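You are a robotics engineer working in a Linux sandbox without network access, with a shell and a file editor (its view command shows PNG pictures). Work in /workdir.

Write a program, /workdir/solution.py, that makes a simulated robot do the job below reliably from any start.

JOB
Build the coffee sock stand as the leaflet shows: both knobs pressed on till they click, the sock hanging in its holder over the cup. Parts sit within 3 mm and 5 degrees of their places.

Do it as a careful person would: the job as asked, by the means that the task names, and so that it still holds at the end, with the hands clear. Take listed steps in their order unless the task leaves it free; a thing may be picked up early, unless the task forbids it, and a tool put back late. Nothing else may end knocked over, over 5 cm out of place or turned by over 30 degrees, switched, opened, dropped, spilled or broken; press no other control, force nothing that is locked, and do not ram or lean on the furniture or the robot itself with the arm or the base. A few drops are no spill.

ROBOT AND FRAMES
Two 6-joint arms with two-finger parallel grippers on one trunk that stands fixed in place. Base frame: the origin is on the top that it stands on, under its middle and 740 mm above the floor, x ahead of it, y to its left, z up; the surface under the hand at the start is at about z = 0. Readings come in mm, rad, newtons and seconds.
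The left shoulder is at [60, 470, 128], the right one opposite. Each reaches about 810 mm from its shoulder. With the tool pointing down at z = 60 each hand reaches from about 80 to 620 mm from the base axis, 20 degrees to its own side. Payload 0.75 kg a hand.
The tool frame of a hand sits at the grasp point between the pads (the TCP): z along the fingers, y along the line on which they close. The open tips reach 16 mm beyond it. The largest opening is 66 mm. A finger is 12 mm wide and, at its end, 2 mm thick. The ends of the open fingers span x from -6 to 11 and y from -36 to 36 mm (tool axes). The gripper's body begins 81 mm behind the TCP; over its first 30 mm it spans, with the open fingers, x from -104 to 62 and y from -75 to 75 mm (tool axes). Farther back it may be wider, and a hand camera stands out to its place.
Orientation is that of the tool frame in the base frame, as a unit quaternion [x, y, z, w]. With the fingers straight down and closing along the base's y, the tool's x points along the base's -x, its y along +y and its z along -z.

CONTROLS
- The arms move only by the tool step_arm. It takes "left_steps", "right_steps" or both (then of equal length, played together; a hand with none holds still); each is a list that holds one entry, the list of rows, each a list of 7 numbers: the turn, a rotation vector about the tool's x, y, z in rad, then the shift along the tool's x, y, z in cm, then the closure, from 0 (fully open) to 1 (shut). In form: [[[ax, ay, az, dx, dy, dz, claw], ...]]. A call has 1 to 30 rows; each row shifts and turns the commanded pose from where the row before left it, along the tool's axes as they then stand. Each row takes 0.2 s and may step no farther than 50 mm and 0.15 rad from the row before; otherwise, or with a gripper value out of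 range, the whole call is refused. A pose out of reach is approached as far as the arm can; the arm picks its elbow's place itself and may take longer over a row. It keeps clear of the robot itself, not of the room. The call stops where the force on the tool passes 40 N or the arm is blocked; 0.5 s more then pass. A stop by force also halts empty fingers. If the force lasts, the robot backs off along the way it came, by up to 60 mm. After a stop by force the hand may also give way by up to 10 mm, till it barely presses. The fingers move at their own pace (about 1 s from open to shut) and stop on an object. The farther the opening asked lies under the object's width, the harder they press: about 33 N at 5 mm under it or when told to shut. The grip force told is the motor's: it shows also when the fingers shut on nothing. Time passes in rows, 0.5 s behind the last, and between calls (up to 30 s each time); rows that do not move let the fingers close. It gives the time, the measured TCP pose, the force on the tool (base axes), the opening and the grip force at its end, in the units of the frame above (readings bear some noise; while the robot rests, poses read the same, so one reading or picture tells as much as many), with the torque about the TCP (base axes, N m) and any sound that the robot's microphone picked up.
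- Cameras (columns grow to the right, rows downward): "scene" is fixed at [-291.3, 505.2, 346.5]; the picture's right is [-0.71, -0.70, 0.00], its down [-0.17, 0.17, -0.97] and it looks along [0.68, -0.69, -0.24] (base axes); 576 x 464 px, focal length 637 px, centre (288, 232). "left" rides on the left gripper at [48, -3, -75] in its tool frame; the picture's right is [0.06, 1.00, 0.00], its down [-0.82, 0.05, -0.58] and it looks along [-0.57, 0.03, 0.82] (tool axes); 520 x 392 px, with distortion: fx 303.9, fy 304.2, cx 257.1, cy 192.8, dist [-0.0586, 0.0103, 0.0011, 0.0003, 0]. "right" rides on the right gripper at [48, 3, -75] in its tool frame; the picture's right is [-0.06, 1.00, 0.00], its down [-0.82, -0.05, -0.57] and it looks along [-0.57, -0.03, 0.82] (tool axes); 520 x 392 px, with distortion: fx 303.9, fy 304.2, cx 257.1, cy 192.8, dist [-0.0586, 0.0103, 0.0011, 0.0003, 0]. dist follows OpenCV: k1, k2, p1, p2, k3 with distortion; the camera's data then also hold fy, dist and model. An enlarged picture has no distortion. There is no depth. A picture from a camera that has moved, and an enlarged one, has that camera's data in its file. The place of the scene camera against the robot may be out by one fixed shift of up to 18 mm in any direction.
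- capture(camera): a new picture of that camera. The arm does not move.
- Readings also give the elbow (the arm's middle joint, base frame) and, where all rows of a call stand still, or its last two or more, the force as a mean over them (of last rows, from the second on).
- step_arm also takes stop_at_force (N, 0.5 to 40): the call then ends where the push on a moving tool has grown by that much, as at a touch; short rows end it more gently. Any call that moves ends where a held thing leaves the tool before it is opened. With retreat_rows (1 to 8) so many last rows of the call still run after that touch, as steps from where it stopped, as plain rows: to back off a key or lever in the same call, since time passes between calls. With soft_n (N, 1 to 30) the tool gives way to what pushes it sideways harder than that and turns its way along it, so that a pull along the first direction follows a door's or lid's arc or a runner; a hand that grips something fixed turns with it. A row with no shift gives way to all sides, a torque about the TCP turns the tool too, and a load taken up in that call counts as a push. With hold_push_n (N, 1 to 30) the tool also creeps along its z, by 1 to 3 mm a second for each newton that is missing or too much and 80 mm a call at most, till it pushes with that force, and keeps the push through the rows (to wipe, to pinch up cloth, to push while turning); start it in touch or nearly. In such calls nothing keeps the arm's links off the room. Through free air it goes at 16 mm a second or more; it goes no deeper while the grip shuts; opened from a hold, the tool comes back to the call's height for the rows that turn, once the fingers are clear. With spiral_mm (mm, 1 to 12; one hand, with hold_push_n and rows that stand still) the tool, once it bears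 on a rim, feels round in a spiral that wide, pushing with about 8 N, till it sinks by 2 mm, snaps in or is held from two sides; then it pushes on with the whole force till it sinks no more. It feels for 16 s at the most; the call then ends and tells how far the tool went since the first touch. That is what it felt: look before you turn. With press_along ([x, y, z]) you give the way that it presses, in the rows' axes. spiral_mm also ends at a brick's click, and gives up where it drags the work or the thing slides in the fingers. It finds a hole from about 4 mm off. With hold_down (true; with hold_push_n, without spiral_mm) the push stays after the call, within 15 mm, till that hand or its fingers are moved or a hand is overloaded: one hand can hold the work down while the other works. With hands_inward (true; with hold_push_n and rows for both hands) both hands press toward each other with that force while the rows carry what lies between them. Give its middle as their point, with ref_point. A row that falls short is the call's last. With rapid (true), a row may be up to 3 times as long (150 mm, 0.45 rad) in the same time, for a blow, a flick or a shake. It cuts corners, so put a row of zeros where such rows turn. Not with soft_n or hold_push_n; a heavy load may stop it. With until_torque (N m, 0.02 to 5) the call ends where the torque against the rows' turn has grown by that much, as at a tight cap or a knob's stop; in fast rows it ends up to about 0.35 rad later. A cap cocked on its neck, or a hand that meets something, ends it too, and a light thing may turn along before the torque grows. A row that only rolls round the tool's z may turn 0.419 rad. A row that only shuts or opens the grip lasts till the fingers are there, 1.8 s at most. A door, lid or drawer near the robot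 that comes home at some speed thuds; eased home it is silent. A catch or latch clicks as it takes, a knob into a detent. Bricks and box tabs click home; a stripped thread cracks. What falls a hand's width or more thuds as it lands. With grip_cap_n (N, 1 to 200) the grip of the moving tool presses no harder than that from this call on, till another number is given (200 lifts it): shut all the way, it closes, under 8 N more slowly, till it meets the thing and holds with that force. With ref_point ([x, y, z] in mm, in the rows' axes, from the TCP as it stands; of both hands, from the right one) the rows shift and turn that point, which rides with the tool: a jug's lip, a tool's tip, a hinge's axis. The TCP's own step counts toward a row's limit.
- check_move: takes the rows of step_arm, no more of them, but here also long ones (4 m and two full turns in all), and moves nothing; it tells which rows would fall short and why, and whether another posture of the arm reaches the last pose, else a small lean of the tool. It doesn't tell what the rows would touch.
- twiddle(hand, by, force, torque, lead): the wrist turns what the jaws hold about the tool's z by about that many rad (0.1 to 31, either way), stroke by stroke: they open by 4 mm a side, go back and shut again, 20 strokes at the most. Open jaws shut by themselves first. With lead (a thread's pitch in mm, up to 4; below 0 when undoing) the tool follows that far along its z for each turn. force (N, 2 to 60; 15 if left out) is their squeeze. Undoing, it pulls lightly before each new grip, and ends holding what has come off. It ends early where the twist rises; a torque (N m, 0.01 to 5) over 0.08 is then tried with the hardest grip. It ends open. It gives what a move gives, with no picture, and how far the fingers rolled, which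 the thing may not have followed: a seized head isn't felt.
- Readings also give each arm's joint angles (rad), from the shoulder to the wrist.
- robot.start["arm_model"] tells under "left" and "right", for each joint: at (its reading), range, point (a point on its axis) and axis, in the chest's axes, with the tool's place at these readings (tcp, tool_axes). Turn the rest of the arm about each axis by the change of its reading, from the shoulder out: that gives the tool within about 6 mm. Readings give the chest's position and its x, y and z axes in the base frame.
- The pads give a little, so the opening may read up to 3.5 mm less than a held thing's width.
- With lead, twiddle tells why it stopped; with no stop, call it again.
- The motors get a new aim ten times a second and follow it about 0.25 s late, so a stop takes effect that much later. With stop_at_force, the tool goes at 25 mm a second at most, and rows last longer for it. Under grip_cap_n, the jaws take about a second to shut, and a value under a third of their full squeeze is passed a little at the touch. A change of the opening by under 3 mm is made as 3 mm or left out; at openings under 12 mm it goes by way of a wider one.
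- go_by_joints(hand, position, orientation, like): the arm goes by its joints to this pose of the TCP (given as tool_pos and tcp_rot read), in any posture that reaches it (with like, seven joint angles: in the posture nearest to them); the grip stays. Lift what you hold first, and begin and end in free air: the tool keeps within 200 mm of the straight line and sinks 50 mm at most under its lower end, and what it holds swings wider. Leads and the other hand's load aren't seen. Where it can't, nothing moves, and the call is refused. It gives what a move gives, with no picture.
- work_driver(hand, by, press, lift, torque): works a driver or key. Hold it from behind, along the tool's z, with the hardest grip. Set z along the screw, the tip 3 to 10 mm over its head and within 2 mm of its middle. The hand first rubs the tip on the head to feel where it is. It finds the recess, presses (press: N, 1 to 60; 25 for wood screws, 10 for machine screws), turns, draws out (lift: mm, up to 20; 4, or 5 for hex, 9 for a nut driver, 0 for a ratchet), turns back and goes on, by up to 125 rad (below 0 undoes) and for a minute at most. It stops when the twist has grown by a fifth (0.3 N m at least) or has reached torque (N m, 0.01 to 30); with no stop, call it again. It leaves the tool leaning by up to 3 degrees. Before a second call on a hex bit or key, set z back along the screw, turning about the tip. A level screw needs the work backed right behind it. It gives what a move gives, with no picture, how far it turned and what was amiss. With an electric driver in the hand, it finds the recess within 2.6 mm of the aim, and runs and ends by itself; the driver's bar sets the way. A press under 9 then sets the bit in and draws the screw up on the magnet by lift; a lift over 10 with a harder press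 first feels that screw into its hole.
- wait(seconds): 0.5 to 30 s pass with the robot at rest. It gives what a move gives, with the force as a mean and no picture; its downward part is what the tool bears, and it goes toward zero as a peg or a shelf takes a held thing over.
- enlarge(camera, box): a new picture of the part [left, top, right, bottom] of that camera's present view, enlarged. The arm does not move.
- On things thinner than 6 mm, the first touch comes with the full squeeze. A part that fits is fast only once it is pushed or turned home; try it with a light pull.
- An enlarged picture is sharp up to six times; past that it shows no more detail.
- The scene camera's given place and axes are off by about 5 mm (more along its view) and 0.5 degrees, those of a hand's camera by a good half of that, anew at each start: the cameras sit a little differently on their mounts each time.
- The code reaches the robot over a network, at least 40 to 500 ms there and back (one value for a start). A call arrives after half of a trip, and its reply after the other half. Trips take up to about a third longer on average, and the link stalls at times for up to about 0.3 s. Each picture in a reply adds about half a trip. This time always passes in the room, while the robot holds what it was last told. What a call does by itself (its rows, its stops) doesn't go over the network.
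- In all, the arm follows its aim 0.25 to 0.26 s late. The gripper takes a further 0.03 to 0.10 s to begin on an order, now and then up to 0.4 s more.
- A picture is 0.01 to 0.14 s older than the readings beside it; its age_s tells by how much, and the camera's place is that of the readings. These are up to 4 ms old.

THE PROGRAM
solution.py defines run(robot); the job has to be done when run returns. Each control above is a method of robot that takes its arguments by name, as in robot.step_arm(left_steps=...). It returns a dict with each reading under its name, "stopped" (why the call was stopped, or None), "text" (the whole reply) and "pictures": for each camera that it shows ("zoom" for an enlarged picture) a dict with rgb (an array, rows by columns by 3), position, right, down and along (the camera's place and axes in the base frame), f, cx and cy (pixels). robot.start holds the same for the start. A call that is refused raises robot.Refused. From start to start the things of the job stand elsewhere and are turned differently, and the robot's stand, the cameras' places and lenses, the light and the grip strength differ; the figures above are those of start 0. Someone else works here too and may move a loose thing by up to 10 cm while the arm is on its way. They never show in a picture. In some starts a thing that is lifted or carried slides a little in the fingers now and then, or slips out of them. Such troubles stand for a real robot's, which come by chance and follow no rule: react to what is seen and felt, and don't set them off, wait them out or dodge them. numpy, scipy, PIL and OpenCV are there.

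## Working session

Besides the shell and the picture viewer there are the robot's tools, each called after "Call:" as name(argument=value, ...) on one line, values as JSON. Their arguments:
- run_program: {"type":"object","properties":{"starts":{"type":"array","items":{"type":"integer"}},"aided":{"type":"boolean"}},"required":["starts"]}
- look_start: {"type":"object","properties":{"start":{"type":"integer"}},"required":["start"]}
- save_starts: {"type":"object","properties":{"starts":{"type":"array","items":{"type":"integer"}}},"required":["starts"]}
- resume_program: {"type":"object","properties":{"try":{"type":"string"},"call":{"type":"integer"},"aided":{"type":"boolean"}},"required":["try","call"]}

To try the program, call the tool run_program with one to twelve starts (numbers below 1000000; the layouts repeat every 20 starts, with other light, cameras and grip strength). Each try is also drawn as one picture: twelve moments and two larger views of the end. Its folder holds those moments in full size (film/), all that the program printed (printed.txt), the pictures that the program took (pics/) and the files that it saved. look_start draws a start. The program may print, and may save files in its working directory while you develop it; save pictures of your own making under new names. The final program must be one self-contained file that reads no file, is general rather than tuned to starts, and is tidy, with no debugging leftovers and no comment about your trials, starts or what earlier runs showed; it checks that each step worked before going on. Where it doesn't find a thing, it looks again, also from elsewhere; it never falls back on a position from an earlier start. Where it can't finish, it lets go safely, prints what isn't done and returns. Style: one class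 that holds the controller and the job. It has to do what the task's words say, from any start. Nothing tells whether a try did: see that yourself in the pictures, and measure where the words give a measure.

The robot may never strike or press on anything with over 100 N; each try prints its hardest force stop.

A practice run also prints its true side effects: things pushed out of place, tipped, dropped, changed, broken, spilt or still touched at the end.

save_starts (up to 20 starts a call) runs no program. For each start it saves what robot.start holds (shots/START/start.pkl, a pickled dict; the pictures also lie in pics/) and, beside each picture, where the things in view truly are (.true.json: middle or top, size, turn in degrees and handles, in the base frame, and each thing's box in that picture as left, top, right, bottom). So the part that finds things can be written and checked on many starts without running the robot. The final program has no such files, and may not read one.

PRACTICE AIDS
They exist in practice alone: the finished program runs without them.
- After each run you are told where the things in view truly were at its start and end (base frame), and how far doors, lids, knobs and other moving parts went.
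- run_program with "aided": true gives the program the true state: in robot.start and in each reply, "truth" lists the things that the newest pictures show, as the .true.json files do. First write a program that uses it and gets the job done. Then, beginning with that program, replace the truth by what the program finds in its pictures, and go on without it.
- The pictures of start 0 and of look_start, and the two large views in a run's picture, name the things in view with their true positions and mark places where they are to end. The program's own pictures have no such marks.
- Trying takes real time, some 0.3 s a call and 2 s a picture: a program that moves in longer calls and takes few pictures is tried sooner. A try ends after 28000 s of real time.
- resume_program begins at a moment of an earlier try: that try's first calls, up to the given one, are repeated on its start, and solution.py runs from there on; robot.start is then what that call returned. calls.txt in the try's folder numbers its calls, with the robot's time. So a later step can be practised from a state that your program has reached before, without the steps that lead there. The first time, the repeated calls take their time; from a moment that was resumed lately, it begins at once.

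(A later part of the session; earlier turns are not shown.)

View /tmp/a.png

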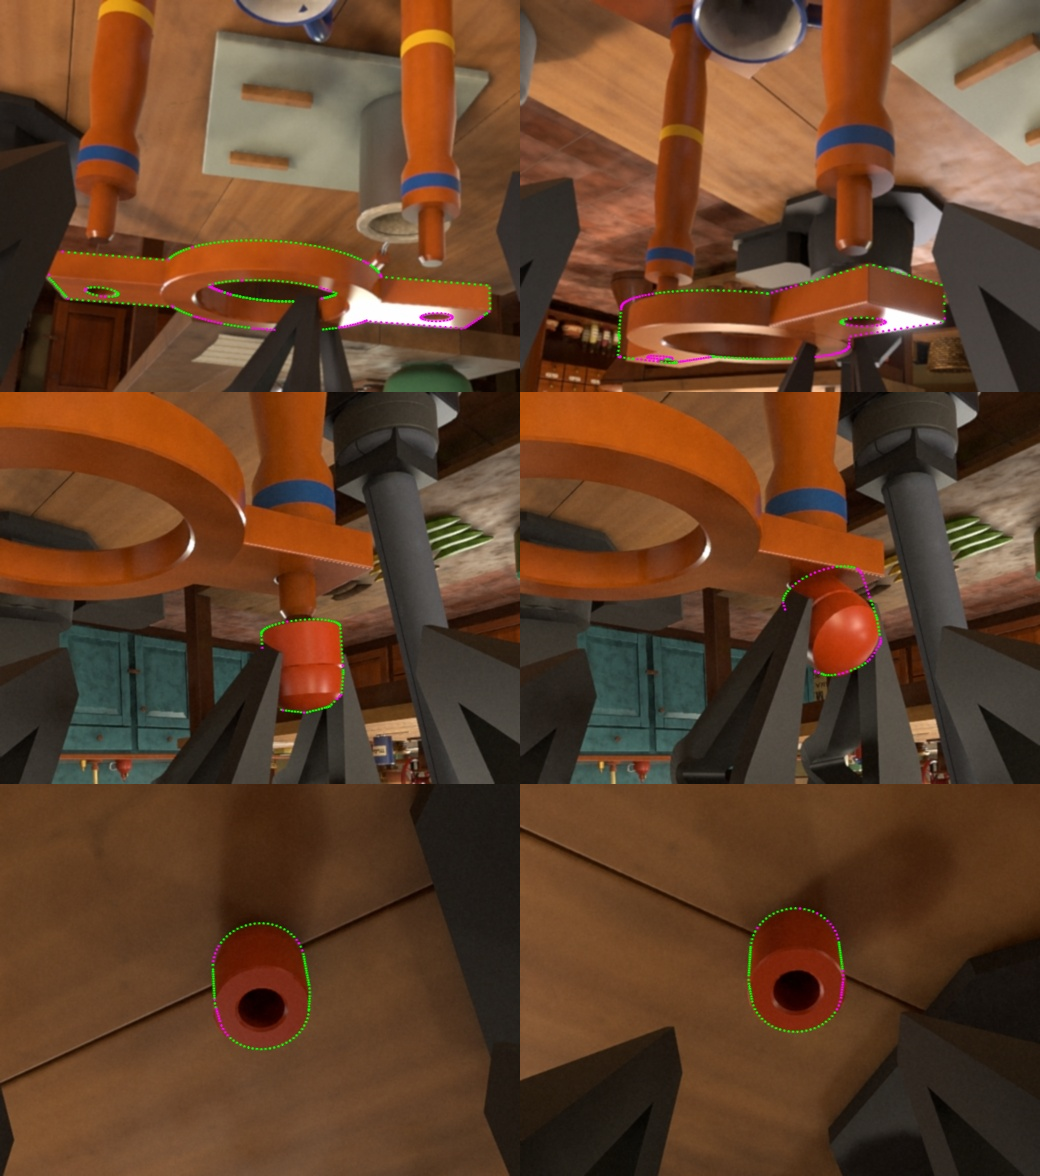

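```bash
cd /workdir/work; wc -l src/*.py; cat src/10_geom.py src/20_shapes.py src/25_parts.py
```

```text
   92 src/10_geom.py
  174 src/20_shapes.py
  131 src/25_parts.py
  274 src/30_vision.py
  150 src/40_arm.py
  380 src/50_core.py
  121 src/60_find.py
  193 src/70_hands.py
  264 src/80_job.py
 1779 total
from itertools import combinations, islice
from types import SimpleNamespace as Bag

import cv2
import numpy as np
from scipy.linalg import block_diag
from scipy.spatial.transform import Rotation

# ---------------------------------------------------------------------------
# Poses: 4 x 4 matrices, in mm
# ---------------------------------------------------------------------------

UP = np.array([0.0, 0.0, 1.0])


def unit(v):
    return v / np.maximum(np.linalg.norm(v, axis=-1, keepdims=True), 1e-12)


def turn(vector):
    return cv2.Rodrigues(np.asarray(vector, float))[0]


def turn_vector(matrix):
    return Rotation.from_matrix(matrix[:3, :3]).as_rotvec()


def pose(place=(0, 0, 0), axes=None, yaw=0.0):
    result = np.eye(4)
    result[:3, :3] = turn(UP * np.radians(yaw)) if axes is None else axes
    result[:3, 3] = place
    return result


def inverse(frame):
    return pose(-frame[:3, :3].T @ frame[:3, 3], frame[:3, :3].T)


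def carry(frame, points):
    return np.asarray(points, float) @ frame[:3, :3].T + frame[:3, 3]


def shifted(frame, shift):
    return pose(frame[:3, 3] + shift, frame[:3, :3])


def turned(frame, vector, pivot):
    spin = turn(vector)
    return pose(pivot + spin @ (frame[:3, 3] - pivot), spin @ frame[:3, :3])


def wrap(degrees, period=360.0):
    return (degrees + period / 2) % period - period / 2


def heading(vector):
    return np.degrees(np.arctan2(vector[1], vector[0]))


def yaw_of(frame):
    return heading(frame[:3, 0])


def tilt_of(frame):
    return np.degrees(np.arccos(np.clip(frame[2, 2], -1, 1)))


def turn_between(a, b):
    """The shortest turn that takes direction a to direction b."""
    axis = np.cross(a, b)
    return unit(axis) * np.arctan2(np.linalg.norm(axis), a @ b)


def upright(frame):
    return turned(frame, turn_between(frame[:3, 2], UP), frame[:3, 3])


def around(points, radius):
    return (np.reshape(points, (-1, 1, 3)) + radius * np.vstack([np.eye(3), -np.eye(3)])).reshape(-1, 3)


def direction(azimuth, dip=0.0):
    a, d = np.radians([azimuth, dip])
    return np.array([np.cos(a) * np.cos(d), np.sin(a) * np.cos(d), -np.sin(d)])


def tool_axes(azimuth, dip):
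    """Fingers pointing along the azimuth and dipping so far, closing level."""
    y, z = direction(azimuth + 90), direction(azimuth, dip)
    return np.column_stack([np.cross(y, z), y, z])


# ---------------------------------------------------------------------------
# Shapes: unions of turned profiles and drilled blocks, with a paint on each face
# ---------------------------------------------------------------------------

(NONE, ORANGE, BLUE, YELLOW, BROWN, SIDE, DARK, RED, CLOTH, ENAMEL, LINING, STEEL, BOARD,
 BLACK, TAN, GREY, SHADOW) = range(17)


def lathe(rows, frame=None, edges=True):
    """Rows are (radius, height, paint of the face up to the next row), the solid to the left."""
    rows = np.array(rows, float)
    return Bag(kind="lathe", r=rows[:, 0], z=rows[:, 1], paint=rows[:-1, 2].astype(int),
               frame=np.eye(4) if frame is None else frame, edges=edges)


def block(low, high, paints, holes=(), edges=True, taper=None):
    """Paints are those of the faces across x, y and z; holes are (x, y, radius).
    With taper, the top face spans that ((x, y), (x, y)) instead."""
    ends = np.array([low, high], float)
    spans = (ends, ends if taper is None else np.array(taper, float))
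    corners = np.array([[[(spans[k][i, 0], spans[k][j, 1], ends[k, 2]) for k in (0, 1)]
                         for j in (0, 1)] for i in (0, 1)])
    faces = np.array([np.take(corners, side, axis) for axis in range(3) for side in (0, 1)])
    middles = faces.mean((1, 2))
    normals = unit(np.cross(faces[:, 1, 1] - faces[:, 0, 0], faces[:, 1, 0] - faces[:, 0, 1]))
    normals *= np.sign(np.sum(normals * (middles - middles.mean(0)), 1))[:, None]
    return Bag(kind="block", corners=corners, normals=normals, levels=np.sum(normals * middles, 1),
               paint=np.repeat(np.broadcast_to(paints, 3), 2), holes=holes, frame=np.eye(4), edges=edges)


def rod(start, end, radius, paint, edges=True):
    start, end = np.array(start, float), np.array(end, float)
    length = np.linalg.norm(end - start)
    frame = pose(start, turn(turn_between(UP, unit(end - start))))
    return lathe([(0, 0, paint), (radius, 0, paint), (radius, length, paint), (0, length, paint)],
                 frame, edges)


def cast_lathe(part, eye, rays):
    r0, r1, z0, z1 = part.r[:-1], part.r[1:], part.z[:-1], part.z[1:]
    flat = np.abs(z1 - z0) < 1e-6
    slope = (r1 - r0) / np.where(flat, 1, z1 - z0)
    dx, dy, dz = rays[:, 0:1], rays[:, 1:2], rays[:, 2:3] + 1e-12
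    at_eye = r0 + slope * (eye[2] - z0)
    a = dx * dx + dy * dy - (slope * dz) ** 2 + 1e-12
    b = eye[0] * dx + eye[1] * dy - at_eye * slope * dz
    square = b * b - a * (eye[0] ** 2 + eye[1] ** 2 - at_eye ** 2)
    root = np.sqrt(np.maximum(square, 0))
    depth = (z0 - eye[2]) / dz
    out = np.hypot(eye[0] + depth * dx, eye[1] + depth * dy)
    depth = np.where(flat & (depth > 0) & ((out - r0) * (out - r1) <= 0), depth, np.inf)
    for t in ((-b - root) / a, (-b + root) / a):
        z = eye[2] + t * dz
        hit = ~flat & (square > 0) & (t > 0) & ((z - z0) * (z - z1) <= 0)
        depth = np.where(hit, np.minimum(depth, t), depth)
    return depth.min(1), part.paint[depth.argmin(1)]


def cast_block(part, eye, rays):
    slope = rays @ part.normals.T + 1e-12
    t = (part.levels - part.normals @ eye) / slope
    near = np.where(slope < 0, t, -1e6)
    depth, face = near.max(1), near.argmax(1)
    hit = (depth < np.where(slope > 0, t, np.inf).min(1)) & (depth > 0)
    spot = eye + depth[:, None] * rays
    for x, y, radius in part.holes:
        hit &= np.hypot(spot[:, 0] - x, spot[:, 1] - y) > radius
    return np.where(hit, depth, np.inf), part.paint[face]


def cast(bodies, eye, rays):
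    """Depth and paint of what each ray meets first among the (shape, pose) pairs."""
    depth, paint = np.full(len(rays), np.inf), np.full(len(rays), NONE)
    for shape, frame in bodies:
        for part in shape:
            back = inverse(frame @ part.frame)
            caster = cast_lathe if part.kind == "lathe" else cast_block
            d, p = caster(part, carry(back, eye), rays @ back[:3, :3].T)
            nearer = d < depth
            depth, paint = np.where(nearer, d, depth), np.where(nearer, p, paint)
    return depth, paint


def lathe_edges(part, eye, gap):
    points, tangents = [], []
    faces = unit(np.column_stack([np.diff(part.z), -np.diff(part.r)]))
    away, bearing = np.hypot(eye[0], eye[1]), np.arctan2(eye[1], eye[0])
    for i, (r, z) in enumerate(zip(part.r, part.z)):
        if r < 0.5:
            continue
        angle = np.linspace(0, 2 * np.pi, int(np.clip(2 * np.pi * r / gap, 16, 160)), False)
        beside = [j for j in (i - 1, i) if 0 <= j < len(faces)]
        facing = np.array([faces[j, 0] * (away * np.cos(angle - bearing) - r)
                           + faces[j, 1] * (eye[2] - z) > 0 for j in beside])
        if len(beside) == 2:
            painted = part.paint[i - 1] != part.paint[i]
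            angle = angle[facing.any(0) if painted else facing[0] != facing[1]]
        points.append(np.column_stack([r * np.cos(angle), r * np.sin(angle), z + 0 * angle]))
        tangents.append(np.column_stack([-np.sin(angle), np.cos(angle), 0 * angle]))
    for j, (out, up) in enumerate(faces):
        length = np.hypot(part.r[j + 1] - part.r[j], part.z[j + 1] - part.z[j])
        cosine = (out * part.r[j] - up * (eye[2] - part.z[j])) / (out * away + 1e-9)
        if out < 0.05 or abs(cosine) >= 1 or length < 1:
            continue
        count = int(np.ceil(length / gap))
        share = (np.arange(count)[:, None] + 0.5) / count
        for angle in bearing + np.arccos(cosine) * np.array([-1, 1]):
            a, b = (np.array([part.r[k] * np.cos(angle), part.r[k] * np.sin(angle), part.z[k]])
                    for k in (j, j + 1))
            points.append(a + share * (b - a))
            tangents.append(np.tile(unit(b - a), (count, 1)))
    return np.vstack(points), np.vstack(tangents)


def block_edges(part, eye, gap):
    points, tangents = [np.zeros((0, 3))], [np.zeros((0, 3))]
    facing = (part.normals @ eye > part.levels).reshape(3, 2)
    for axis, u, v in ((0, 1, 2), (1, 2, 0), (2, 0, 1)):
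        for i, j in ((0, 0), (0, 1), (1, 0), (1, 1)):
            if facing[u, i] or facing[v, j]:
                a, b = part.corners.transpose(u, v, axis, 3)[i, j]
                count = int(np.ceil(np.linalg.norm(b - a) / (1.5 * gap)))
                points.append(np.linspace(a, b, 2 * count + 1)[1::2])
                tangents.append(np.tile(unit(b - a), (count, 1)))
    return np.vstack(points), np.vstack(tangents)


def shape_edges(shape, frame, eye, gap):
    """Points and tangents on the outlines and paint borders of a shape, as seen from the eye."""
    points, tangents = [], []
    for part in shape:
        if part.edges:
            place = frame @ part.frame
            finder = lathe_edges if part.kind == "lathe" else block_edges
            p, t = finder(part, carry(inverse(place), eye), gap)
            points.append(carry(place, p))
            tangents.append(t @ place[:3, :3].T)
    return np.vstack(points), np.vstack(tangents)


def skin(shape, gap=12.0):
    """Points spread over the surface of a shape."""
    points = []
    for part in shape:
        if part.kind == "block":
            shares = [np.linspace(0, 1, 2 + int(size // gap)) for size in np.ptp(part.corners, axis=(0, 1, 2))]
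            grid = np.stack(np.meshgrid(*shares), -1).reshape(-1, 3)
            grid = grid[np.any(grid % 1 == 0, 1)]
            local = np.einsum("ni,nj,nk,ijkc->nc", *(np.column_stack([1 - g, g]) for g in grid.T), part.corners)
        else:
            along = np.cumsum([0, *np.hypot(np.diff(part.r), np.diff(part.z))])
            stops = np.linspace(0, along[-1], 2 + int(along[-1] // (gap / 2)))
            local = np.array([(r * np.cos(a), r * np.sin(a), z)
                              for r, z in zip(np.interp(stops, along, part.r), np.interp(stops, along, part.z))
                              for a in np.linspace(0, 2 * np.pi, 1 + int(2 * np.pi * r // gap), False) + z])
        points.append(carry(part.frame, local))
    return np.vstack(points)


def distances(shape, frame, points):
    """How far each point at least is from a shape; a turned part counts as its enclosing tube."""
    nearest = np.full(len(points), np.inf)
    for part in shape:
        local = carry(inverse(frame @ part.frame), points)
        if part.kind == "block":
            away = (part.normals @ local.T - part.levels[:, None]).max(0)
        else:
            r, z = np.hypot(local[:, 0], local[:, 1]), local[:, 2]
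            away = np.max([r - part.r.max(), (part.r.min() or -np.inf) - r,
                           z - part.z.max(), part.z.min() - z], 0)
        nearest = np.minimum(nearest, away)
    return nearest


# The kit. Each part's origin is in the middle of the face that it rests on when built in.
SPAN = 75.0             # from the middle of the base or the holder to a hole
BASE_TOP = 30.0
POST_SHOULDER = 175.0
PIN = 25.0
TENON = 18.0
HOLDER_THICK = 12.0
KNOB_CROWN = 26.0
BOARD_TOP = 10.0
HANDLE_TURN = -65.0     # how the leaflet turns both handles from the line of the posts


def band(radius, low, high, paint):
    return [(radius, low - 0.01, paint), (radius + 0.2, low, paint), (radius + 0.2, high, paint),
            (radius, high + 0.01, ORANGE)]


POST = [lathe([(0, -TENON, ORANGE), (5.4, -TENON, ORANGE), (6.9, 1.7 - TENON, ORANGE), (6.9, 0, ORANGE)]),
        lathe([(0, 0, ORANGE), (13, 0, ORANGE), *band(13, 7, 14.1, BLUE), (13, 19.3, ORANGE), (9.7, 27.6, ORANGE),
               (12.5, 51, ORANGE), *band(12.5, 84.4, 91.6, YELLOW), (12.5, 124, ORANGE), (9.7, 147.4, ORANGE),
               (13, 155.8, ORANGE), *band(13, 161.3, 168.4, BLUE), (13, 175, ORANGE), (0, 175, ORANGE)]),
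        lathe([(5.8, 175, ORANGE), (5.8, 197, ORANGE), (4, 200, ORANGE), (0, 200, ORANGE)])]
BASE = [block((-99.5, -59.4, 1.5), (99.5, 59.4, BASE_TOP), (BROWN, SIDE, BROWN), [(-SPAN, 0, 7.1), (SPAN, 0, 7.1)]),
        lathe([(38.15, 30, YELLOW), (38.15, 35.4, YELLOW), (37.5, 36.1, YELLOW), (31.6, 36.1, YELLOW),
               (30.4, 34.9, YELLOW), (30.4, 30, YELLOW)]),
        *(lathe([(7.1, 30, DARK), (7.1, 10, DARK), (0, 10, DARK)], pose((x, 0, 0))) for x in (-SPAN, SPAN))]
HOLDER = [lathe([(34.1, 0.2, ORANGE), (48.6, 0.2, ORANGE), (48.6, 11.3, ORANGE), (48.1, 11.8, ORANGE),
                 (35.6, 11.8, ORANGE), (34.1, 10.3, ORANGE), (34.1, 0.2, ORANGE)]),
          block((44, -16.4, 0.2), (93.5, 16.4, 11.8), ORANGE, [(SPAN, 0, 7)]),
          block((-93.5, -16.4, 0.2), (-44, 16.4, 11.8), ORANGE, [(-SPAN, 0, 7)]),
          *(lathe([(7, 11.8, NONE), (7, 0.2, NONE)], pose((x, 0, 0))) for x in (-SPAN, SPAN))]
KNOB = [lathe([(0, 0, RED), (13, 0, RED), (13, 15, RED), (12, 22.1, RED), (8.2, 25.5, RED), (0, 27.3, RED)])]
EAR = [(28, 0, 49.9), (41, 0, 48.1), (51, 0, 45.3), (57.5, 0, 38.2), (59, 0, 30.6),
       (57.5, 0, 23), (51, 0, 16), (41, 0, 13.1), (28, 0, 11.4)]
CUP = [lathe([(0, 0, ENAMEL), (26, 0, ENAMEL), (29, 3, ENAMEL), (29, 57.2, ENAMEL), (28.2, 58, ENAMEL),
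              (26.5, 58, ENAMEL), (26, 57.4, LINING), (26, 3, LINING), (0, 3, LINING)]),
       *(rod(a, b, 5.1, ENAMEL) for a, b in zip(EAR, EAR[1:]))]
SOCK = [lathe([(0, -97, CLOTH), (4.6, -97, CLOTH), (11.2, -89.5, CLOTH), (24.9, -53.6, CLOTH), (28.9, 0.7, LINING),
               (28.4, 0.7, LINING), (22.9, -53.6, LINING), (0, -90, LINING)]),
        lathe([(28.9, 0.7, CLOTH), (39.3, 0.7, CLOTH), (39.7, 1.1, CLOTH), (39.7, 2.8, CLOTH), (38.3, 4.2, CLOTH),
               (31.2, 4.2, CLOTH), (28.9, 0.8, LINING), (28.9, 0.7, LINING)]),
        lathe([(0, 0, ORANGE), (5.9, 0, ORANGE), (6.9, 1, ORANGE), (7, 48.7, ORANGE), (6, 49.7, ORANGE), (0, 49.7, ORANGE)],
              pose((55.4, 0, 10.7), turn([0, np.pi / 2, 0])))]
SOCK_MOUTH = [lathe([(0, 1, NONE), (39.7, 1, CLOTH), (39.7, 3, CLOTH), (27, 3, SHADOW), (0, 3, SHADOW)])]

# What the parts come on, and the room.
SOCKET_PLACES = [(-55, 60, 30), (20, 60, 30)]
RAILS_PLACE, CAN_PLACE = (0, -55, 20), (-45, 60, 110)
SOCKETS = [lathe([(13.8, -20, TAN), (13.8, 0, TAN), (0, 0, TAN)], pose(place)) for place in SOCKET_PLACES]
RAILS = [block(np.add(RAILS_PLACE, (x - 7, -32, -10)), np.add(RAILS_PLACE, (x + 7, 32, 0)), TAN) for x in (-58, 58)]
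CAN = [lathe([(37.5, -100, STEEL), (37.5, 0, STEEL), (35, 0, STEEL), (35, -100, STEEL)], pose(CAN_PLACE))]
POST_BOARD = [block((-100, -100, 0), (100, 100, BOARD_TOP), BOARD)]
SOCK_BOARD = [block((-110, -110, 0), (110, 110, BOARD_TOP), BOARD)]
TABLE = [block((-500, -900, -50), (1000, 900, 0), NONE)]
UNSEEN = [block((-500, -900, -50), (1000, 900, 50), NONE), block((160, -380, 0), (1000, 380, 235), NONE)]
MAST = [rod((0, 0, 0), (0, 0, 900), 50, NONE)]
ARM_FOOT = [rod((0, 0, 0), (0, 0, 108), 97, NONE), rod((0, 0, 0), (0, 0, 400), 60, NONE)]
LEAFLET = [block((0, -500, 0), (250, 500, 280), NONE, taper=((120, -500), (250, 500)))]

# The gripper, in tool axes.
OPEN_WIDTH = 66.0
PALM = [block((-20, -75, -112), (20, 75, -81), GREY), block((-34, -75, -114), (34, 75, -100), GREY),
        block((-36, -18, -150), (20, 18, -114), GREY), block((20, -12, -95), (63, 12, -73), GREY),
        block((-107, -22, -150), (-36, 22, -103), GREY)]


def fingers(width):
    def span(side, inner, outer):
        return sorted([side * (width / 2 + inner), side * (width / 2 + outer)])

    tips, roots = [], []
    for side in (-1, 1):
        (a, b), (c, d) = span(side, 7, 29), span(side, -0.5, 1)
        tips.append(block((-26.9, a, -50), (22.1, b, 16), GREY, taper=((-1.3, c), (8.7, d))))
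        roots.append(block((-28, a, -81), (28, b, -50), GREY, edges=False))
    return tips + roots


def grasp(point, axes, bite, cost=0.0):
    """A hold with the finger tips reaching bite mm past this point of a part."""
    return Bag(pose=pose(point, axes) @ pose((-2.5, 0, bite - 16)), cost=cost)


def rest(height, mark, yaws, tipped=(0, 0, 0), play=0.8, lean=0.5, sketch=None):
    """A way to rest on a floor, give or take play mm and lean degrees; mark is a point that shows
    the thing's own paint, and sketch a part of it that is the same all round."""
    return Bag(pose=pose(height * UP, turn(np.radians(tipped))), mark=mark, yaws=yaws, play=play, lean=lean,
               sketch=sketch)


AROUND = range(0, 360, 15)
HALF_ROUND = range(0, 180, 12)

# paint: the one to search for; width: the opening on the part; opening: the one to go for it;
# near: how far short of its hold the finger tips are still clear of it; lift: how far it has to rise
# to come free; entry: how far over its place it has to be lined up; spins: the turns after which
# it looks the same.
KINDS = {
    "post board": Bag(shape=POST_BOARD, paint=BOARD, rests=[rest(0, (0, 0, 10), range(0, 90, 10))],
                      fittings=SOCKETS, places=SOCKET_PLACES),
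    "sock board": Bag(shape=SOCK_BOARD, paint=BOARD, rests=[rest(0, (0, 0, 10), range(0, 90, 10))],
                      fittings=RAILS + CAN, places=[RAILS_PLACE, CAN_PLACE]),
    "base": Bag(shape=BASE, paint=YELLOW, rests=[rest(0, (34, 0, 36), HALF_ROUND)],
                width=7.5, opening=28.0, near=14.0, lift=5.0, entry=0.0, spins=(0, 180),
                grasps=[grasp(34.3 * direction(a) + 33 * UP, tool_axes(a + side, 90), 2.5)
                        for a in AROUND for side in (-90, 90)]),
    "post": Bag(shape=POST, paint=YELLOW, rests=[rest(20, (0, 0, 88), [0], lean=1)],
                width=26.0, opening=50.0, near=22.0, lift=43.0, entry=TENON, spins=AROUND,
                grasps=[grasp(165 * UP, tool_axes(a, dip), 9, abs(dip - 55) / 30)
                        for a in AROUND for dip in (70, 55, 40, 25)]),
    "cup": Bag(shape=CUP, paint=ENAMEL, handle=CUP[1:], rests=[rest(0, (0, 0, 45), [0], sketch=CUP[:1])],
               width=4.8, opening=16.0, near=26.0, lift=35.0, entry=6.0, spins=(0,),
               grasps=[grasp(27.5 * direction(a) + 56 * UP, tool_axes(a + side, dip), 11, 1.0 * (dip < 50))
                       for a in range(30, 331, 10) for side in (-90, 90) for dip in (48, 55, 70, 90)]),
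    "holder": Bag(shape=HOLDER, paint=ORANGE, rests=[rest(7, (55, 0, 12), HALF_ROUND, play=4)],
                  width=14.5, opening=34.0, near=22.0, lift=30.0, entry=PIN, spins=(0, 180),
                  grasps=[grasp(41.4 * direction(a + half) + 6 * UP, tool_axes(a + side, dip), bite, (7 - bite) / 2)
                          for a in (38, 55, 72, 90, 108, 125, 142) for half in (0, 180) for side in (-90, 90)
                          for dip in (105, 90, 75, 60, 45) for bite in (7, 2)]),
    "knob": Bag(shape=KNOB, paint=RED, rests=[rest(0, (0, 0, 18), [0])],
                width=26.0, opening=44.0, near=25.0, lift=30.0, entry=PIN - HOLDER_THICK, spins=AROUND,
                grasps=[grasp(11 * UP, tool_axes(a, dip), 4, abs(dip - 60) / 40)
                        for a in AROUND for dip in (90, 75, 60, 45)]),
    "sock": Bag(shape=SOCK, paint=CLOTH, handle=SOCK[2:],
                rests=[rest(100, (0, 0, 3), [0], play=2, lean=2, sketch=SOCK_MOUTH)],
                width=12.5, opening=36.0, near=22.0, lift=125.0, entry=2.0, spins=(0,),
                grasps=[grasp((69, 0, 11.2), turn([np.radians(roll), 0, 0]) @ tool_axes(a, dip), 9, abs(roll) / 60)
                        for a in (0, 180) for dip in (50, 65, 80, 95, 110) for roll in range(-45, 46, 15)]),
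}
```

```bash
cd /workdir/work; cat src/30_vision.py src/40_arm.py
```

```text
# ---------------------------------------------------------------------------
# Pictures
# ---------------------------------------------------------------------------

# Each paint's redness, blueness, range of brightness, and the spreads of the first two.
TINTS = np.zeros((17, 6))
TINTS[:] = (0.0, 0.0, 0.0, 6.0, 1.0, 1.0)
TINTS[ORANGE] = (0.68, -0.88, 3.7, 4.9, 0.10, 0.26)
TINTS[BLUE] = (-0.30, 0.40, 3.6, 5.0, 0.17, 0.16)
TINTS[YELLOW] = (0.31, -1.22, 3.9, 5.3, 0.10, 0.22)
TINTS[BROWN] = (0.68, -0.74, 3.5, 4.6, 0.10, 0.20)
TINTS[SIDE] = (0.82, -0.62, 3.5, 4.7, 0.16, 0.20)
TINTS[DARK] = (0.45, -0.30, 2.4, 3.3, 0.35, 0.28)
TINTS[RED] = (0.94, -0.52, 3.7, 4.9, 0.13, 0.17)
TINTS[CLOTH] = (0.15, -0.21, 4.5, 5.5, 0.07, 0.08)
TINTS[ENAMEL] = (-0.15, 0.36, 3.7, 5.0, 0.13, 0.15)
TINTS[LINING] = (0.16, -0.15, 2.4, 5.3, 0.10, 0.10)
TINTS[STEEL] = (0.11, -0.12, 3.3, 4.9, 0.10, 0.10)
TINTS[BOARD] = (0.05, -0.17, 4.1, 5.2, 0.07, 0.07)
TINTS[BLACK] = (0.14, -0.11, 2.8, 4.15, 0.08, 0.07)
TINTS[GREY] = (0.12, -0.10, 2.6, 4.7, 0.08, 0.07)
TINTS[SHADOW] = (0.16, -0.15, 2.4, 3.9, 0.15, 0.15)
TINTS[TAN] = (0.45, -0.58, 3.8, 4.8, 0.10, 0.14)


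def camera_pose(picture):
    left, _, right = np.linalg.svd(np.column_stack([picture[k] for k in ("right", "down", "along")]))
    return pose(picture["position"], left @ right)


def camera_view(picture, frame):
    """The geometry of a picture taken from this pose."""
    return Bag(frame=frame, eye=frame[:3, 3], size=np.array(np.shape(picture["rgb"])[1::-1]),
               focal=np.array([picture["f"], picture.get("fy", picture["f"])], float),
               centre=np.array([picture["cx"], picture["cy"]], float) - 0.5,
               lens=np.array(picture.get("dist", np.zeros(5)), float))


def make_view(picture, frame):
    rgb = cv2.GaussianBlur(np.asarray(picture["rgb"], np.float32), (0, 0), 0.6)
    return Bag(**vars(camera_view(picture, frame)), rgb=rgb, maps={})


def project(view, points):
    """Pixel of each point; what is behind the camera or far to its side lands outside."""
    local = (np.asarray(points, float) - view.eye) @ view.frame[:3, :3]
    depth = np.maximum(local[..., 2], 1e-3)
    x, y = np.clip(local[..., 0] / depth, -2, 2), np.clip(local[..., 1] / depth, -2, 2)
    k1, k2, p1, p2, k3 = view.lens
    rr = x * x + y * y
    swell = 1 + rr * (k1 + rr * (k2 + rr * k3))
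    bent = np.stack([x * swell + 2 * p1 * x * y + p2 * (rr + 2 * x * x),
                     y * swell + 2 * p2 * x * y + p1 * (rr + 2 * y * y)], -1)
    return bent * view.focal + view.centre


def rays_at(view, pixels):
    flat = (np.reshape(pixels, (-1, 1, 2)) - view.centre) / view.focal
    flat = cv2.undistortPoints(flat, np.eye(3), view.lens)[:, 0]
    return unit(np.column_stack([flat, np.ones(len(flat))]) @ view.frame[:3, :3].T)


def inside(view, pixels, margin=0):
    return np.all((pixels >= margin) & (pixels <= view.size - 1 - margin), -1)


def sample(image, pixels):
    pixels = np.asarray(pixels, np.float32)
    return cv2.remap(image, pixels[..., 0], pixels[..., 1], cv2.INTER_LINEAR,
                     borderMode=cv2.BORDER_REPLICATE)


def tint(rgb):
    """Redness against green, blueness against green, and brightness, all logarithmic."""
    log = np.log(rgb + 12.0)
    return np.stack([log[..., 0] - log[..., 1], log[..., 2] - log[..., 1], log.mean(-1)], -1)


def unlikeness(tints, paint):
    """How many spreads each tint lies from a paint; brightness counts only outside its range."""
    red, blue, dim, bright, red_spread, blue_spread = np.moveaxis(TINTS[paint], -1, 0)
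    light = (tints[..., 2] - np.clip(tints[..., 2], dim, bright)) / 0.15
    return np.sqrt(((tints[..., 0] - red) / red_spread) ** 2
                   + ((tints[..., 1] - blue) / blue_spread) ** 2 + light ** 2)


def likeness(tints, paint):
    return 1 / (1 + (unlikeness(tints, paint) / 2) ** 4)


def paint_map(view, paint):
    if paint not in view.maps:
        view.maps[paint] = cv2.GaussianBlur(likeness(tint(view.rgb), paint).astype(np.float32), (0, 0), 1)
    return view.maps[paint]


def visible_edges(view, shape, frame, others, spacing, margin=4):
    """The edge points of a shape that this view shows, with the paints on their two sides."""
    distance = np.linalg.norm(frame[:3, 3] - view.eye)
    points, tangents = shape_edges(shape, frame, view.eye, max(spacing * distance / view.focal[0], 1.0))
    pixels = project(view, points)
    keep = inside(view, pixels, margin)
    points, tangents, pixels = points[keep], tangents[keep], pixels[keep]
    reach = np.linalg.norm(points - view.eye, axis=1)
    across = unit(np.cross(tangents, points - view.eye))
    step = across * np.clip(1.2 * reach / view.focal[0], 0.45, 0.9)[:, None]
    sides = np.vstack([points - step, points + step])
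    rays = unit(sides - view.eye)
    depth, paint = cast([(shape, frame)], view.eye, rays)
    depth, paint = depth.reshape(2, -1) - reach, paint.reshape(2, -1)
    along = unit(project(view, points + 0.1 * tangents) - pixels)
    normal = along[:, ::-1] * [1, -1]
    normal *= np.sign(np.sum(normal * (project(view, points + step) - pixels), 1))[:, None]
    keep = (depth.max(0) > -3) & (np.abs(depth.min(0) + 5) < 10) & (paint[0] != paint[1])
    keep[keep] = cast(others, view.eye, unit(points[keep] - view.eye))[0] > reach[keep] - 2.5
    return Bag(points=points[keep], pixels=pixels[keep], normal=normal[keep], paint=paint[:, keep])


def match_edges(view, edges, reach):
    """For each edge point: how far along its normal the picture shows that edge, how well,
    and whether the black robot hides the place."""
    offsets = np.arange(-reach - 3, reach + 4, dtype=float)
    line = edges.pixels[:, None] + offsets[None, :, None] * edges.normal[:, None]
    sideways = edges.normal[:, None, ::-1] * [1, -1]
    colour = sum(sample(view.rgb, line + s * sideways) for s in (-1.2, 0, 1.2)) / 3
    tints = tint(colour)
    sides = (tints[:, :-6] + tints[:, 1:-5]) / 2, (tints[:, 5:-1] + tints[:, 6:]) / 2
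    fitting, leaning, black = 1.0, 0.0, [likeness(side, BLACK) for side in sides]
    for paint, own, other, dark in zip(edges.paint, sides, sides[::-1], black):
        known = (paint != NONE)[:, None]
        off = unlikeness(own, paint[:, None])
        fitting = fitting * np.where(known, 1 / (1 + (off / 3) ** 4), 1 - 0.5 * dark)
        leaning = leaning + known * (unlikeness(other, paint[:, None]) - off)
    fitting = 0.1 + 0.9 * fitting * np.clip(0.3 + 0.7 * leaning, 0, 1)
    change = (tints[:, 2:] - tints[:, :-2]) * [1, 1, 0.5]
    slope = np.linalg.norm(change, axis=-1)
    mid, low, high = slope[:, 2:-2], slope[:, 1:-3], slope[:, 3:-1]
    score = fitting * mid / (mid + 0.15) * (mid >= low) * (mid >= high) * inside(view, line[:, 3:-3], 2)
    best = (score * np.exp(-0.5 * (offsets[3:-3] / reach) ** 2)).argmax(1)
    rows = np.arange(len(best))
    near = colour[rows[:, None], best[:, None] + np.arange(7)]
    level = near[:, 1:-1].mean(1) + 12
    way = (near[:, 5] - near[:, 1]) / level
    way = (way - 0.7 * way.mean(1, keepdims=True)) / level
    steep = np.einsum("nsc,nc->ns", near[:, 2:] - near[:, :-2], way)
    peak = 1 + steep[:, 1:4].argmax(1)
    low, mid, high = (steep[rows, peak + k] for k in (-1, 0, 1))
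    fine = peak - 2 + np.clip(0.5 * (high - low) / np.maximum(2 * mid - low - high, 1e-9), -0.5, 0.5)
    hidden = np.minimum(black[0][:, reach], black[1][:, reach]) > 0.5
    return offsets[3 + best] + fine, score[rows, best], hidden


def slide_shape(view, shape, frame, others, reach):
    """Slides a shape's outline over the picture, up to reach mm, to where its paints fit best."""
    per_mm = view.focal[0] / np.linalg.norm(frame[:3, 3] - view.eye)
    edges = visible_edges(view, shape, frame, others, 6.0, -reach * per_mm / 2)
    if len(edges.points) < 8:
        return 0.0, frame
    stride = max(1.5, reach * per_mm / 20)
    steps = stride * np.arange(-int(reach * per_mm / stride), int(reach * per_mm / stride) + 1)
    shifts = np.stack(np.meshgrid(steps, steps), -1).reshape(-1, 2)
    total = np.zeros(len(shifts))
    gap = max(2.0, stride) * edges.normal
    for paint in np.setdiff1d(edges.paint, [NONE]):
        for side, sign in ((0, -1), (1, 1)):
            mine = edges.paint[side] == paint
            if mine.any():
                own, other = (sample(paint_map(view, paint), (edges.pixels + s * gap)[mine, None] + shifts)
                              for s in (sign, -sign))
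                total += np.maximum(own - other, -0.2).sum(0)
    best = total.argmax()
    middle = edges.pixels.mean(0)
    rays = rays_at(view, [middle, middle + shifts[best]])
    return total[best] / (np.sum(edges.paint != NONE) + 10), turned(frame, turn_between(*rays), view.eye)


def exposure(view, shape, frame, others):
    """The share of a shape's edges that lies in this view and is not hidden."""
    shown, whole = (len(visible_edges(view, shape, frame, bodies, 4.0, margin).points)
                    for bodies, margin in ((others, 4), ((), -1000)))
    return shown / max(whole, 1)


def on_level(view, rays, height):
    return view.eye + rays * (height - view.eye[2]) / np.minimum(rays[..., 2:], -1e-3)


def search_shape(view, thing, rest, others, middle, radius):
    """Tries a thing, resting so, wherever the picture shows its paint about the middle.
    Gives the score and pose of each try."""
    height, tries = carry(rest.pose, rest.mark)[2] + BOARD_TOP / 2, []
    patches = np.argwhere(paint_map(view, thing.paint) > 0.35)[:, ::-1]
    spots = on_level(view, rays_at(view, patches), height) if len(patches) else np.zeros((0, 3))
    spots = spots[np.linalg.norm((spots - middle)[:, :2], axis=1) < radius]
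    for tile in 45 * np.unique(np.round(spots[:, :2] / 45), axis=0):
        for yaw in rest.yaws:
            frame = pose(yaw=yaw) @ rest.pose
            frame = shifted(frame, (*tile, height) - carry(frame, rest.mark))
            score, slid = slide_shape(view, rest.sketch or thing.shape, frame, others, 30)
            spot = on_level(view, carry(slid, rest.mark) - view.eye, height)
            tries.append(Bag(score=score, pose=shifted(frame, spot - (*tile, height)), rest=rest))
    return tries


def turn_to_handle(view, thing, frame, others):
    """Fits a thing's round body, and turns it to where the picture shows its handle."""
    body = [part for part in thing.shape if not any(part is each for each in thing.handle)]
    fitted = fit_shape([view], body, frame, others, 8, 3, 1).pose

    def score(yaw):
        edges = visible_edges(view, thing.handle, fitted @ pose(yaw=yaw), [*others, (body, fitted)], 3.0)
        return match_edges(view, edges, 4)[1].sum() / (len(edges.points) + 10) if len(edges.points) else 0.0

    return frame @ pose(yaw=max(range(0, 360, 3), key=score))


def edge_slopes(view, points, normal, pivot):
    """How far each edge point moves along its normal for a turn about the pivot and a shift."""
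    pixels = project(view, points)
    by_shift = np.column_stack([np.sum((project(view, points + 0.01 * axis) - pixels) * normal, 1)
                                for axis in np.eye(3)]) / 0.01
    return np.hstack([np.cross(points - pivot, by_shift), by_shift])


def fit_shape(views, shape, guess, others=(), slack=10.0, lean=6.0, spin=10.0):
    """Moves a shape from the guess till its edges lie on those in the views.

    slack (mm), lean and spin (degrees) say how far off the guess may be. A seventh unknown
    lets the outline be a little fatter or thinner than the model's."""
    frame, fat, search = guess, 0.0, slack
    prior = np.array([*np.radians([lean, lean, spin]), slack, slack, slack, 0.2]) ** -2.0
    for _ in range(12):
        found, finest = [], True
        for view in views:
            edges = visible_edges(view, shape, frame, others, 4.0)
            if len(edges.points):
                per_mm = view.focal[0] / np.linalg.norm(edges.points - view.eye, axis=1)
                edges.view, edges.grain = view, np.maximum(1.0, 0.45 * per_mm)
                edges.outward = per_mm * np.diff((edges.paint == NONE).astype(float), axis=0)[0]
                edges.slopes = np.column_stack([edge_slopes(view, edges.points, edges.normal, frame[:3, 3]),
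                                                edges.outward]) / edges.grain[:, None]
                least = 3 * np.median(edges.grain)
                edges.reach = int(np.clip(search * np.median(per_mm), least, 60))
                finest &= edges.reach <= least
                offset, edges.score, edges.hidden = match_edges(view, edges, edges.reach)
                edges.seen = edges.pixels + offset[:, None] * edges.normal
                found.append(edges)
        if not found:
            return Bag(pose=guess, support=0.0, count=0, telling=0, found=found)
        start = frame
        for width in (1.0, 0.6, 0.35, 0.25, 0.25):
            for e in found:
                pixels = project(e.view, carry(frame @ inverse(start), e.points))
                e.miss = (np.sum((e.seen - pixels) * e.normal, 1) - fat * e.outward) / e.grain
                e.weight = e.score / (1 + (e.miss / np.maximum(width * e.reach / e.grain, 1.0)) ** 2) ** 2
            slopes, miss, weight = (np.concatenate([vars(e)[key] for e in found]) for key in ("slopes", "miss", "weight"))
            drift = np.array([*turn_vector(frame @ inverse(guess)), *(frame[:3, 3] - guess[:3, 3]), fat])
            normal_matrix = slopes.T @ (slopes * weight[:, None]) + np.diag(prior)
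            move = np.linalg.solve(normal_matrix, slopes.T @ (weight * miss) - drift * prior)
            frame, fat = shifted(turned(frame, move[:3], frame[:3, 3]), move[3:6]), fat + move[6]
        moved = max(np.abs(carry(frame @ inverse(start), e.points) - e.points).max() for e in found)
        if finest and moved < 0.1:
            break
        search = min(search, max(0.55 * search, moved))
    good = (np.abs(miss) < 1.2) & (np.concatenate([e.score for e in found]) > 0.15)
    shown = good | ~np.concatenate([e.hidden for e in found])
    telling = np.abs(slopes[:, :3] @ frame[:3, 2]) > 12 * np.linalg.norm(slopes[:, 3:6], axis=1)
    support = good.sum() / max(1, shown.sum())
    if spin > 10:
        support = min(support, 1.25 * (np.sum(good & telling) + 4) / (np.sum(shown & telling) + 5))
    return Bag(pose=frame, support=support, count=int(good.sum()), telling=np.sum(good & telling),
               cover=np.linalg.inv(normal_matrix)[:6, :6], found=found, good=good, fat=fat)


# ---------------------------------------------------------------------------
# The arms. Angles: waist, shoulder, elbow, forearm roll, wrist pitch, hand roll
# ---------------------------------------------------------------------------

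HANDS = ("left", "right")
JOINTS = [0, 1, 3, 4, 5, 6]     # the entries of the robot's joint lists that are in use
STAND_OFF = 60.0                # from where a hand goes straight for a thing, mm


def make_arm(start, hand):
    model = start["arm_model"][hand]
    chest = pose(start["chest position"], np.transpose(start["chest axes"]))
    points = carry(chest, np.array(model["point"])[JOINTS])
    tool = chest @ pose(model["tcp"], np.transpose(model["tool_axes"]))
    arm = Bag(shoulder=points[1], upper=np.linalg.norm(points[2] - points[1]),
              fore=np.linalg.norm(points[4] - points[2]), hand=np.linalg.norm(tool[:3, 3] - points[4]))
    angles = arm_angles(arm, tool)
    sense = np.sign(np.sum(chain(arm, angles).axes * np.array(model["axis"])[JOINTS], 1))
    ends = angles + sense * (np.array(model["range"]).T - model["at"])[:, JOINTS]
    arm.low, arm.high = ends.min(0) + 0.1, ends.max(0) - 0.1
    arm.low[[2, 4]] = 0.2, 0.3      # neither the elbow nor the wrist is to straighten
    arm.name, arm.sense, arm.zero = hand, sense, angles - sense * np.array(model["at"])[JOINTS]
    return arm


def chain(arm, angles):
    """The tool's pose, and a point and the axis of each joint."""
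    frame, place, points, axes = np.eye(3), arm.shoulder, [], []
    for angle, axis, length in zip(angles, (2, 1, 1, 0, 1, 0), (0, arm.upper, arm.fore, 0, arm.hand, 0)):
        points.append(place)
        axes.append(frame[:, axis])
        frame = frame @ turn(np.eye(3)[axis] * angle)
        place = place + length * frame[:, 0]
    return Bag(tool=pose(place, frame[:, ::-1] * [-1, 1, 1]), points=np.array(points), axes=np.array(axes))


def arm_angles(arm, tool):
    """The angles that give this tool pose, elbow up; beyond reach the elbow is straight."""
    wrist = tool[:3, 3] - arm.hand * tool[:3, 2] - arm.shoulder
    waist = np.arctan2(wrist[1], wrist[0])
    bend = np.arccos(np.clip((wrist @ wrist - arm.upper ** 2 - arm.fore ** 2) / (2 * arm.upper * arm.fore), -1, 1))
    lift = (np.arctan2(wrist[2], np.hypot(wrist[0], wrist[1]))
            + np.arctan2(arm.fore * np.sin(bend), arm.upper + arm.fore * np.cos(bend)))
    rest = (turn(UP * waist) @ turn([0, bend - lift, 0])).T @ (tool[:3, 2::-1] * [1, 1, -1])
    return np.array([waist, -lift, bend, np.arctan2(rest[1, 0], -rest[2, 0]),
                     np.arccos(np.clip(rest[0, 0], -1, 1)), np.arctan2(rest[0, 1], rest[0, 2])])


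def joint_room(arm, angles):
    """How far the joint that is nearest to its limit is from it; below 0 when out of reach."""
    return min(np.min(angles - arm.low), np.min(arm.high - angles))


def strain(arm, tool):
    """How awkward a tool pose is: joints near their limits, a stretched elbow, a twisted forearm."""
    angles = arm_angles(arm, tool)
    room = np.minimum(angles - arm.low, arm.high - angles)
    if room.min() < 0.03:
        return np.inf
    return (3 * np.sum(np.maximum(1 - room / 0.3, 0) ** 2) + 4 * max(0.0, 1.2 - angles[2]) ** 2
            + 0.7 * angles[3] ** 2 + 0.05 * angles[5] ** 2)


def stops_at(tool, lift):
    """Where the tool halts when it takes or leaves a thing in this pose."""
    return [tool, shifted(tool, lift * UP), tool @ pose((0, 0, -STAND_OFF))]


def effort(arm, tool, lift):
    return sum(share * strain(arm, stop) for share, stop in zip((1, 0.2, 0.2), stops_at(tool, lift)))


def rows_through(poses, closure):
    """The rows of step_arm that lead from the first pose through the others."""
    steps = [inverse(a) @ b for a, b in zip(poses, poses[1:])]
    return [[*map(float, turn_vector(s)), *map(float, s[:3, 3] / 10), float(closure)] for s in steps]


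def twists(axes, points, pivot):
    """Turn and shift at the pivot for a unit turn about each axis through its point."""
    return np.vstack([axes.T, np.cross(axes, pivot - points).T])


def frame_twists(frame, pivot):
    axes = frame[:3, :3]
    return np.hstack([twists(axes.T, frame[:3, 3], pivot), np.vstack([np.zeros((3, 3)), axes])])


def nudged(frame, change):
    return frame @ pose(change[3:], turn(change[:3]))


LINK_RADII = np.repeat([50.0, 42.0, 38.0], [6, 12, 3])


def link_middles(joints):
    shoulder, elbow, wrist = joints.points[[1, 2, 4]]
    return np.vstack([np.linspace(shoulder, elbow, 6), np.linspace(elbow, wrist, 12),
                      np.linspace(wrist, wrist + 50 * joints.tool[:3, 2], 3)])


def links(joints):
    shoulder, elbow, wrist = joints.points[[1, 2, 4]]
    return [rod(shoulder, elbow, 45, GREY), rod(elbow, wrist + 25 * unit(wrist - elbow), 35, GREY),
            rod(wrist - 25 * joints.tool[:3, 2], wrist + 55 * joints.tool[:3, 2], 32, GREY)]


def shares(length, eased):
    """The shares of a way after each of its rows."""
    even = np.linspace(0, 1, 1 + max(1, int(np.ceil(length))))[1:]
    return (1 - np.cos(np.pi * even)) / 2 if eased else even


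def line(start, goal, pace):
    shift, spin = goal[:3, 3] - start[:3, 3], turn_vector(goal @ inverse(start))
    length = max(np.linalg.norm(shift), 300 * np.linalg.norm(spin)) / pace
    return [pose(start[:3, 3] + s * shift, turn(s * spin) @ start[:3, :3]) for s in shares(length, True)]


def sweep(arm, stops, pace, eased=False):
    """Joint angles along straight lines between the stops, about pace mm apart at the tool."""
    path = []
    for a, b in zip(stops, stops[1:]):
        tools = [chain(arm, angles).tool for angles in np.linspace(a, b, 6)]
        steps = [inverse(p) @ q for p, q in zip(tools, tools[1:])]
        longest = max(max(np.linalg.norm(s[:3, 3]), 310 * np.linalg.norm(turn_vector(s))) for s in steps)
        path += [a + s * (b - a) for s in shares(5 * longest / pace, eased)]
    return path


def ways(arm, start, end):
    """Ways between two postures, the short ones first: straight, raised, drawn in, and at random."""
    yield [start, end]
    detours = []
    for rise in (30, 60, 100, 160):
        for back in (0, 50, 120):
            stops = []
            for angles in (start, (start + end) / 2, end):
                tool = chain(arm, angles).tool
                shift = rise * UP - back * direction(np.degrees(angles[0]))
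                stops.append(arm_angles(arm, shifted(tool, shift)))
            detours += [[stops[1]], [stops[0]], [stops[2]], [stops[0], stops[2]]]
    random = np.random.default_rng(0)
    detours += [[start + random.random() * (end - start) + random.normal(0, [0.25, 0.3, 0.3, 0.2, 0.3, 0.4])]
                for _ in range(60)]
    for stops in detours:
        if min(joint_room(arm, angles) for angles in stops) > 0:
            yield [start, *stops, end]
```

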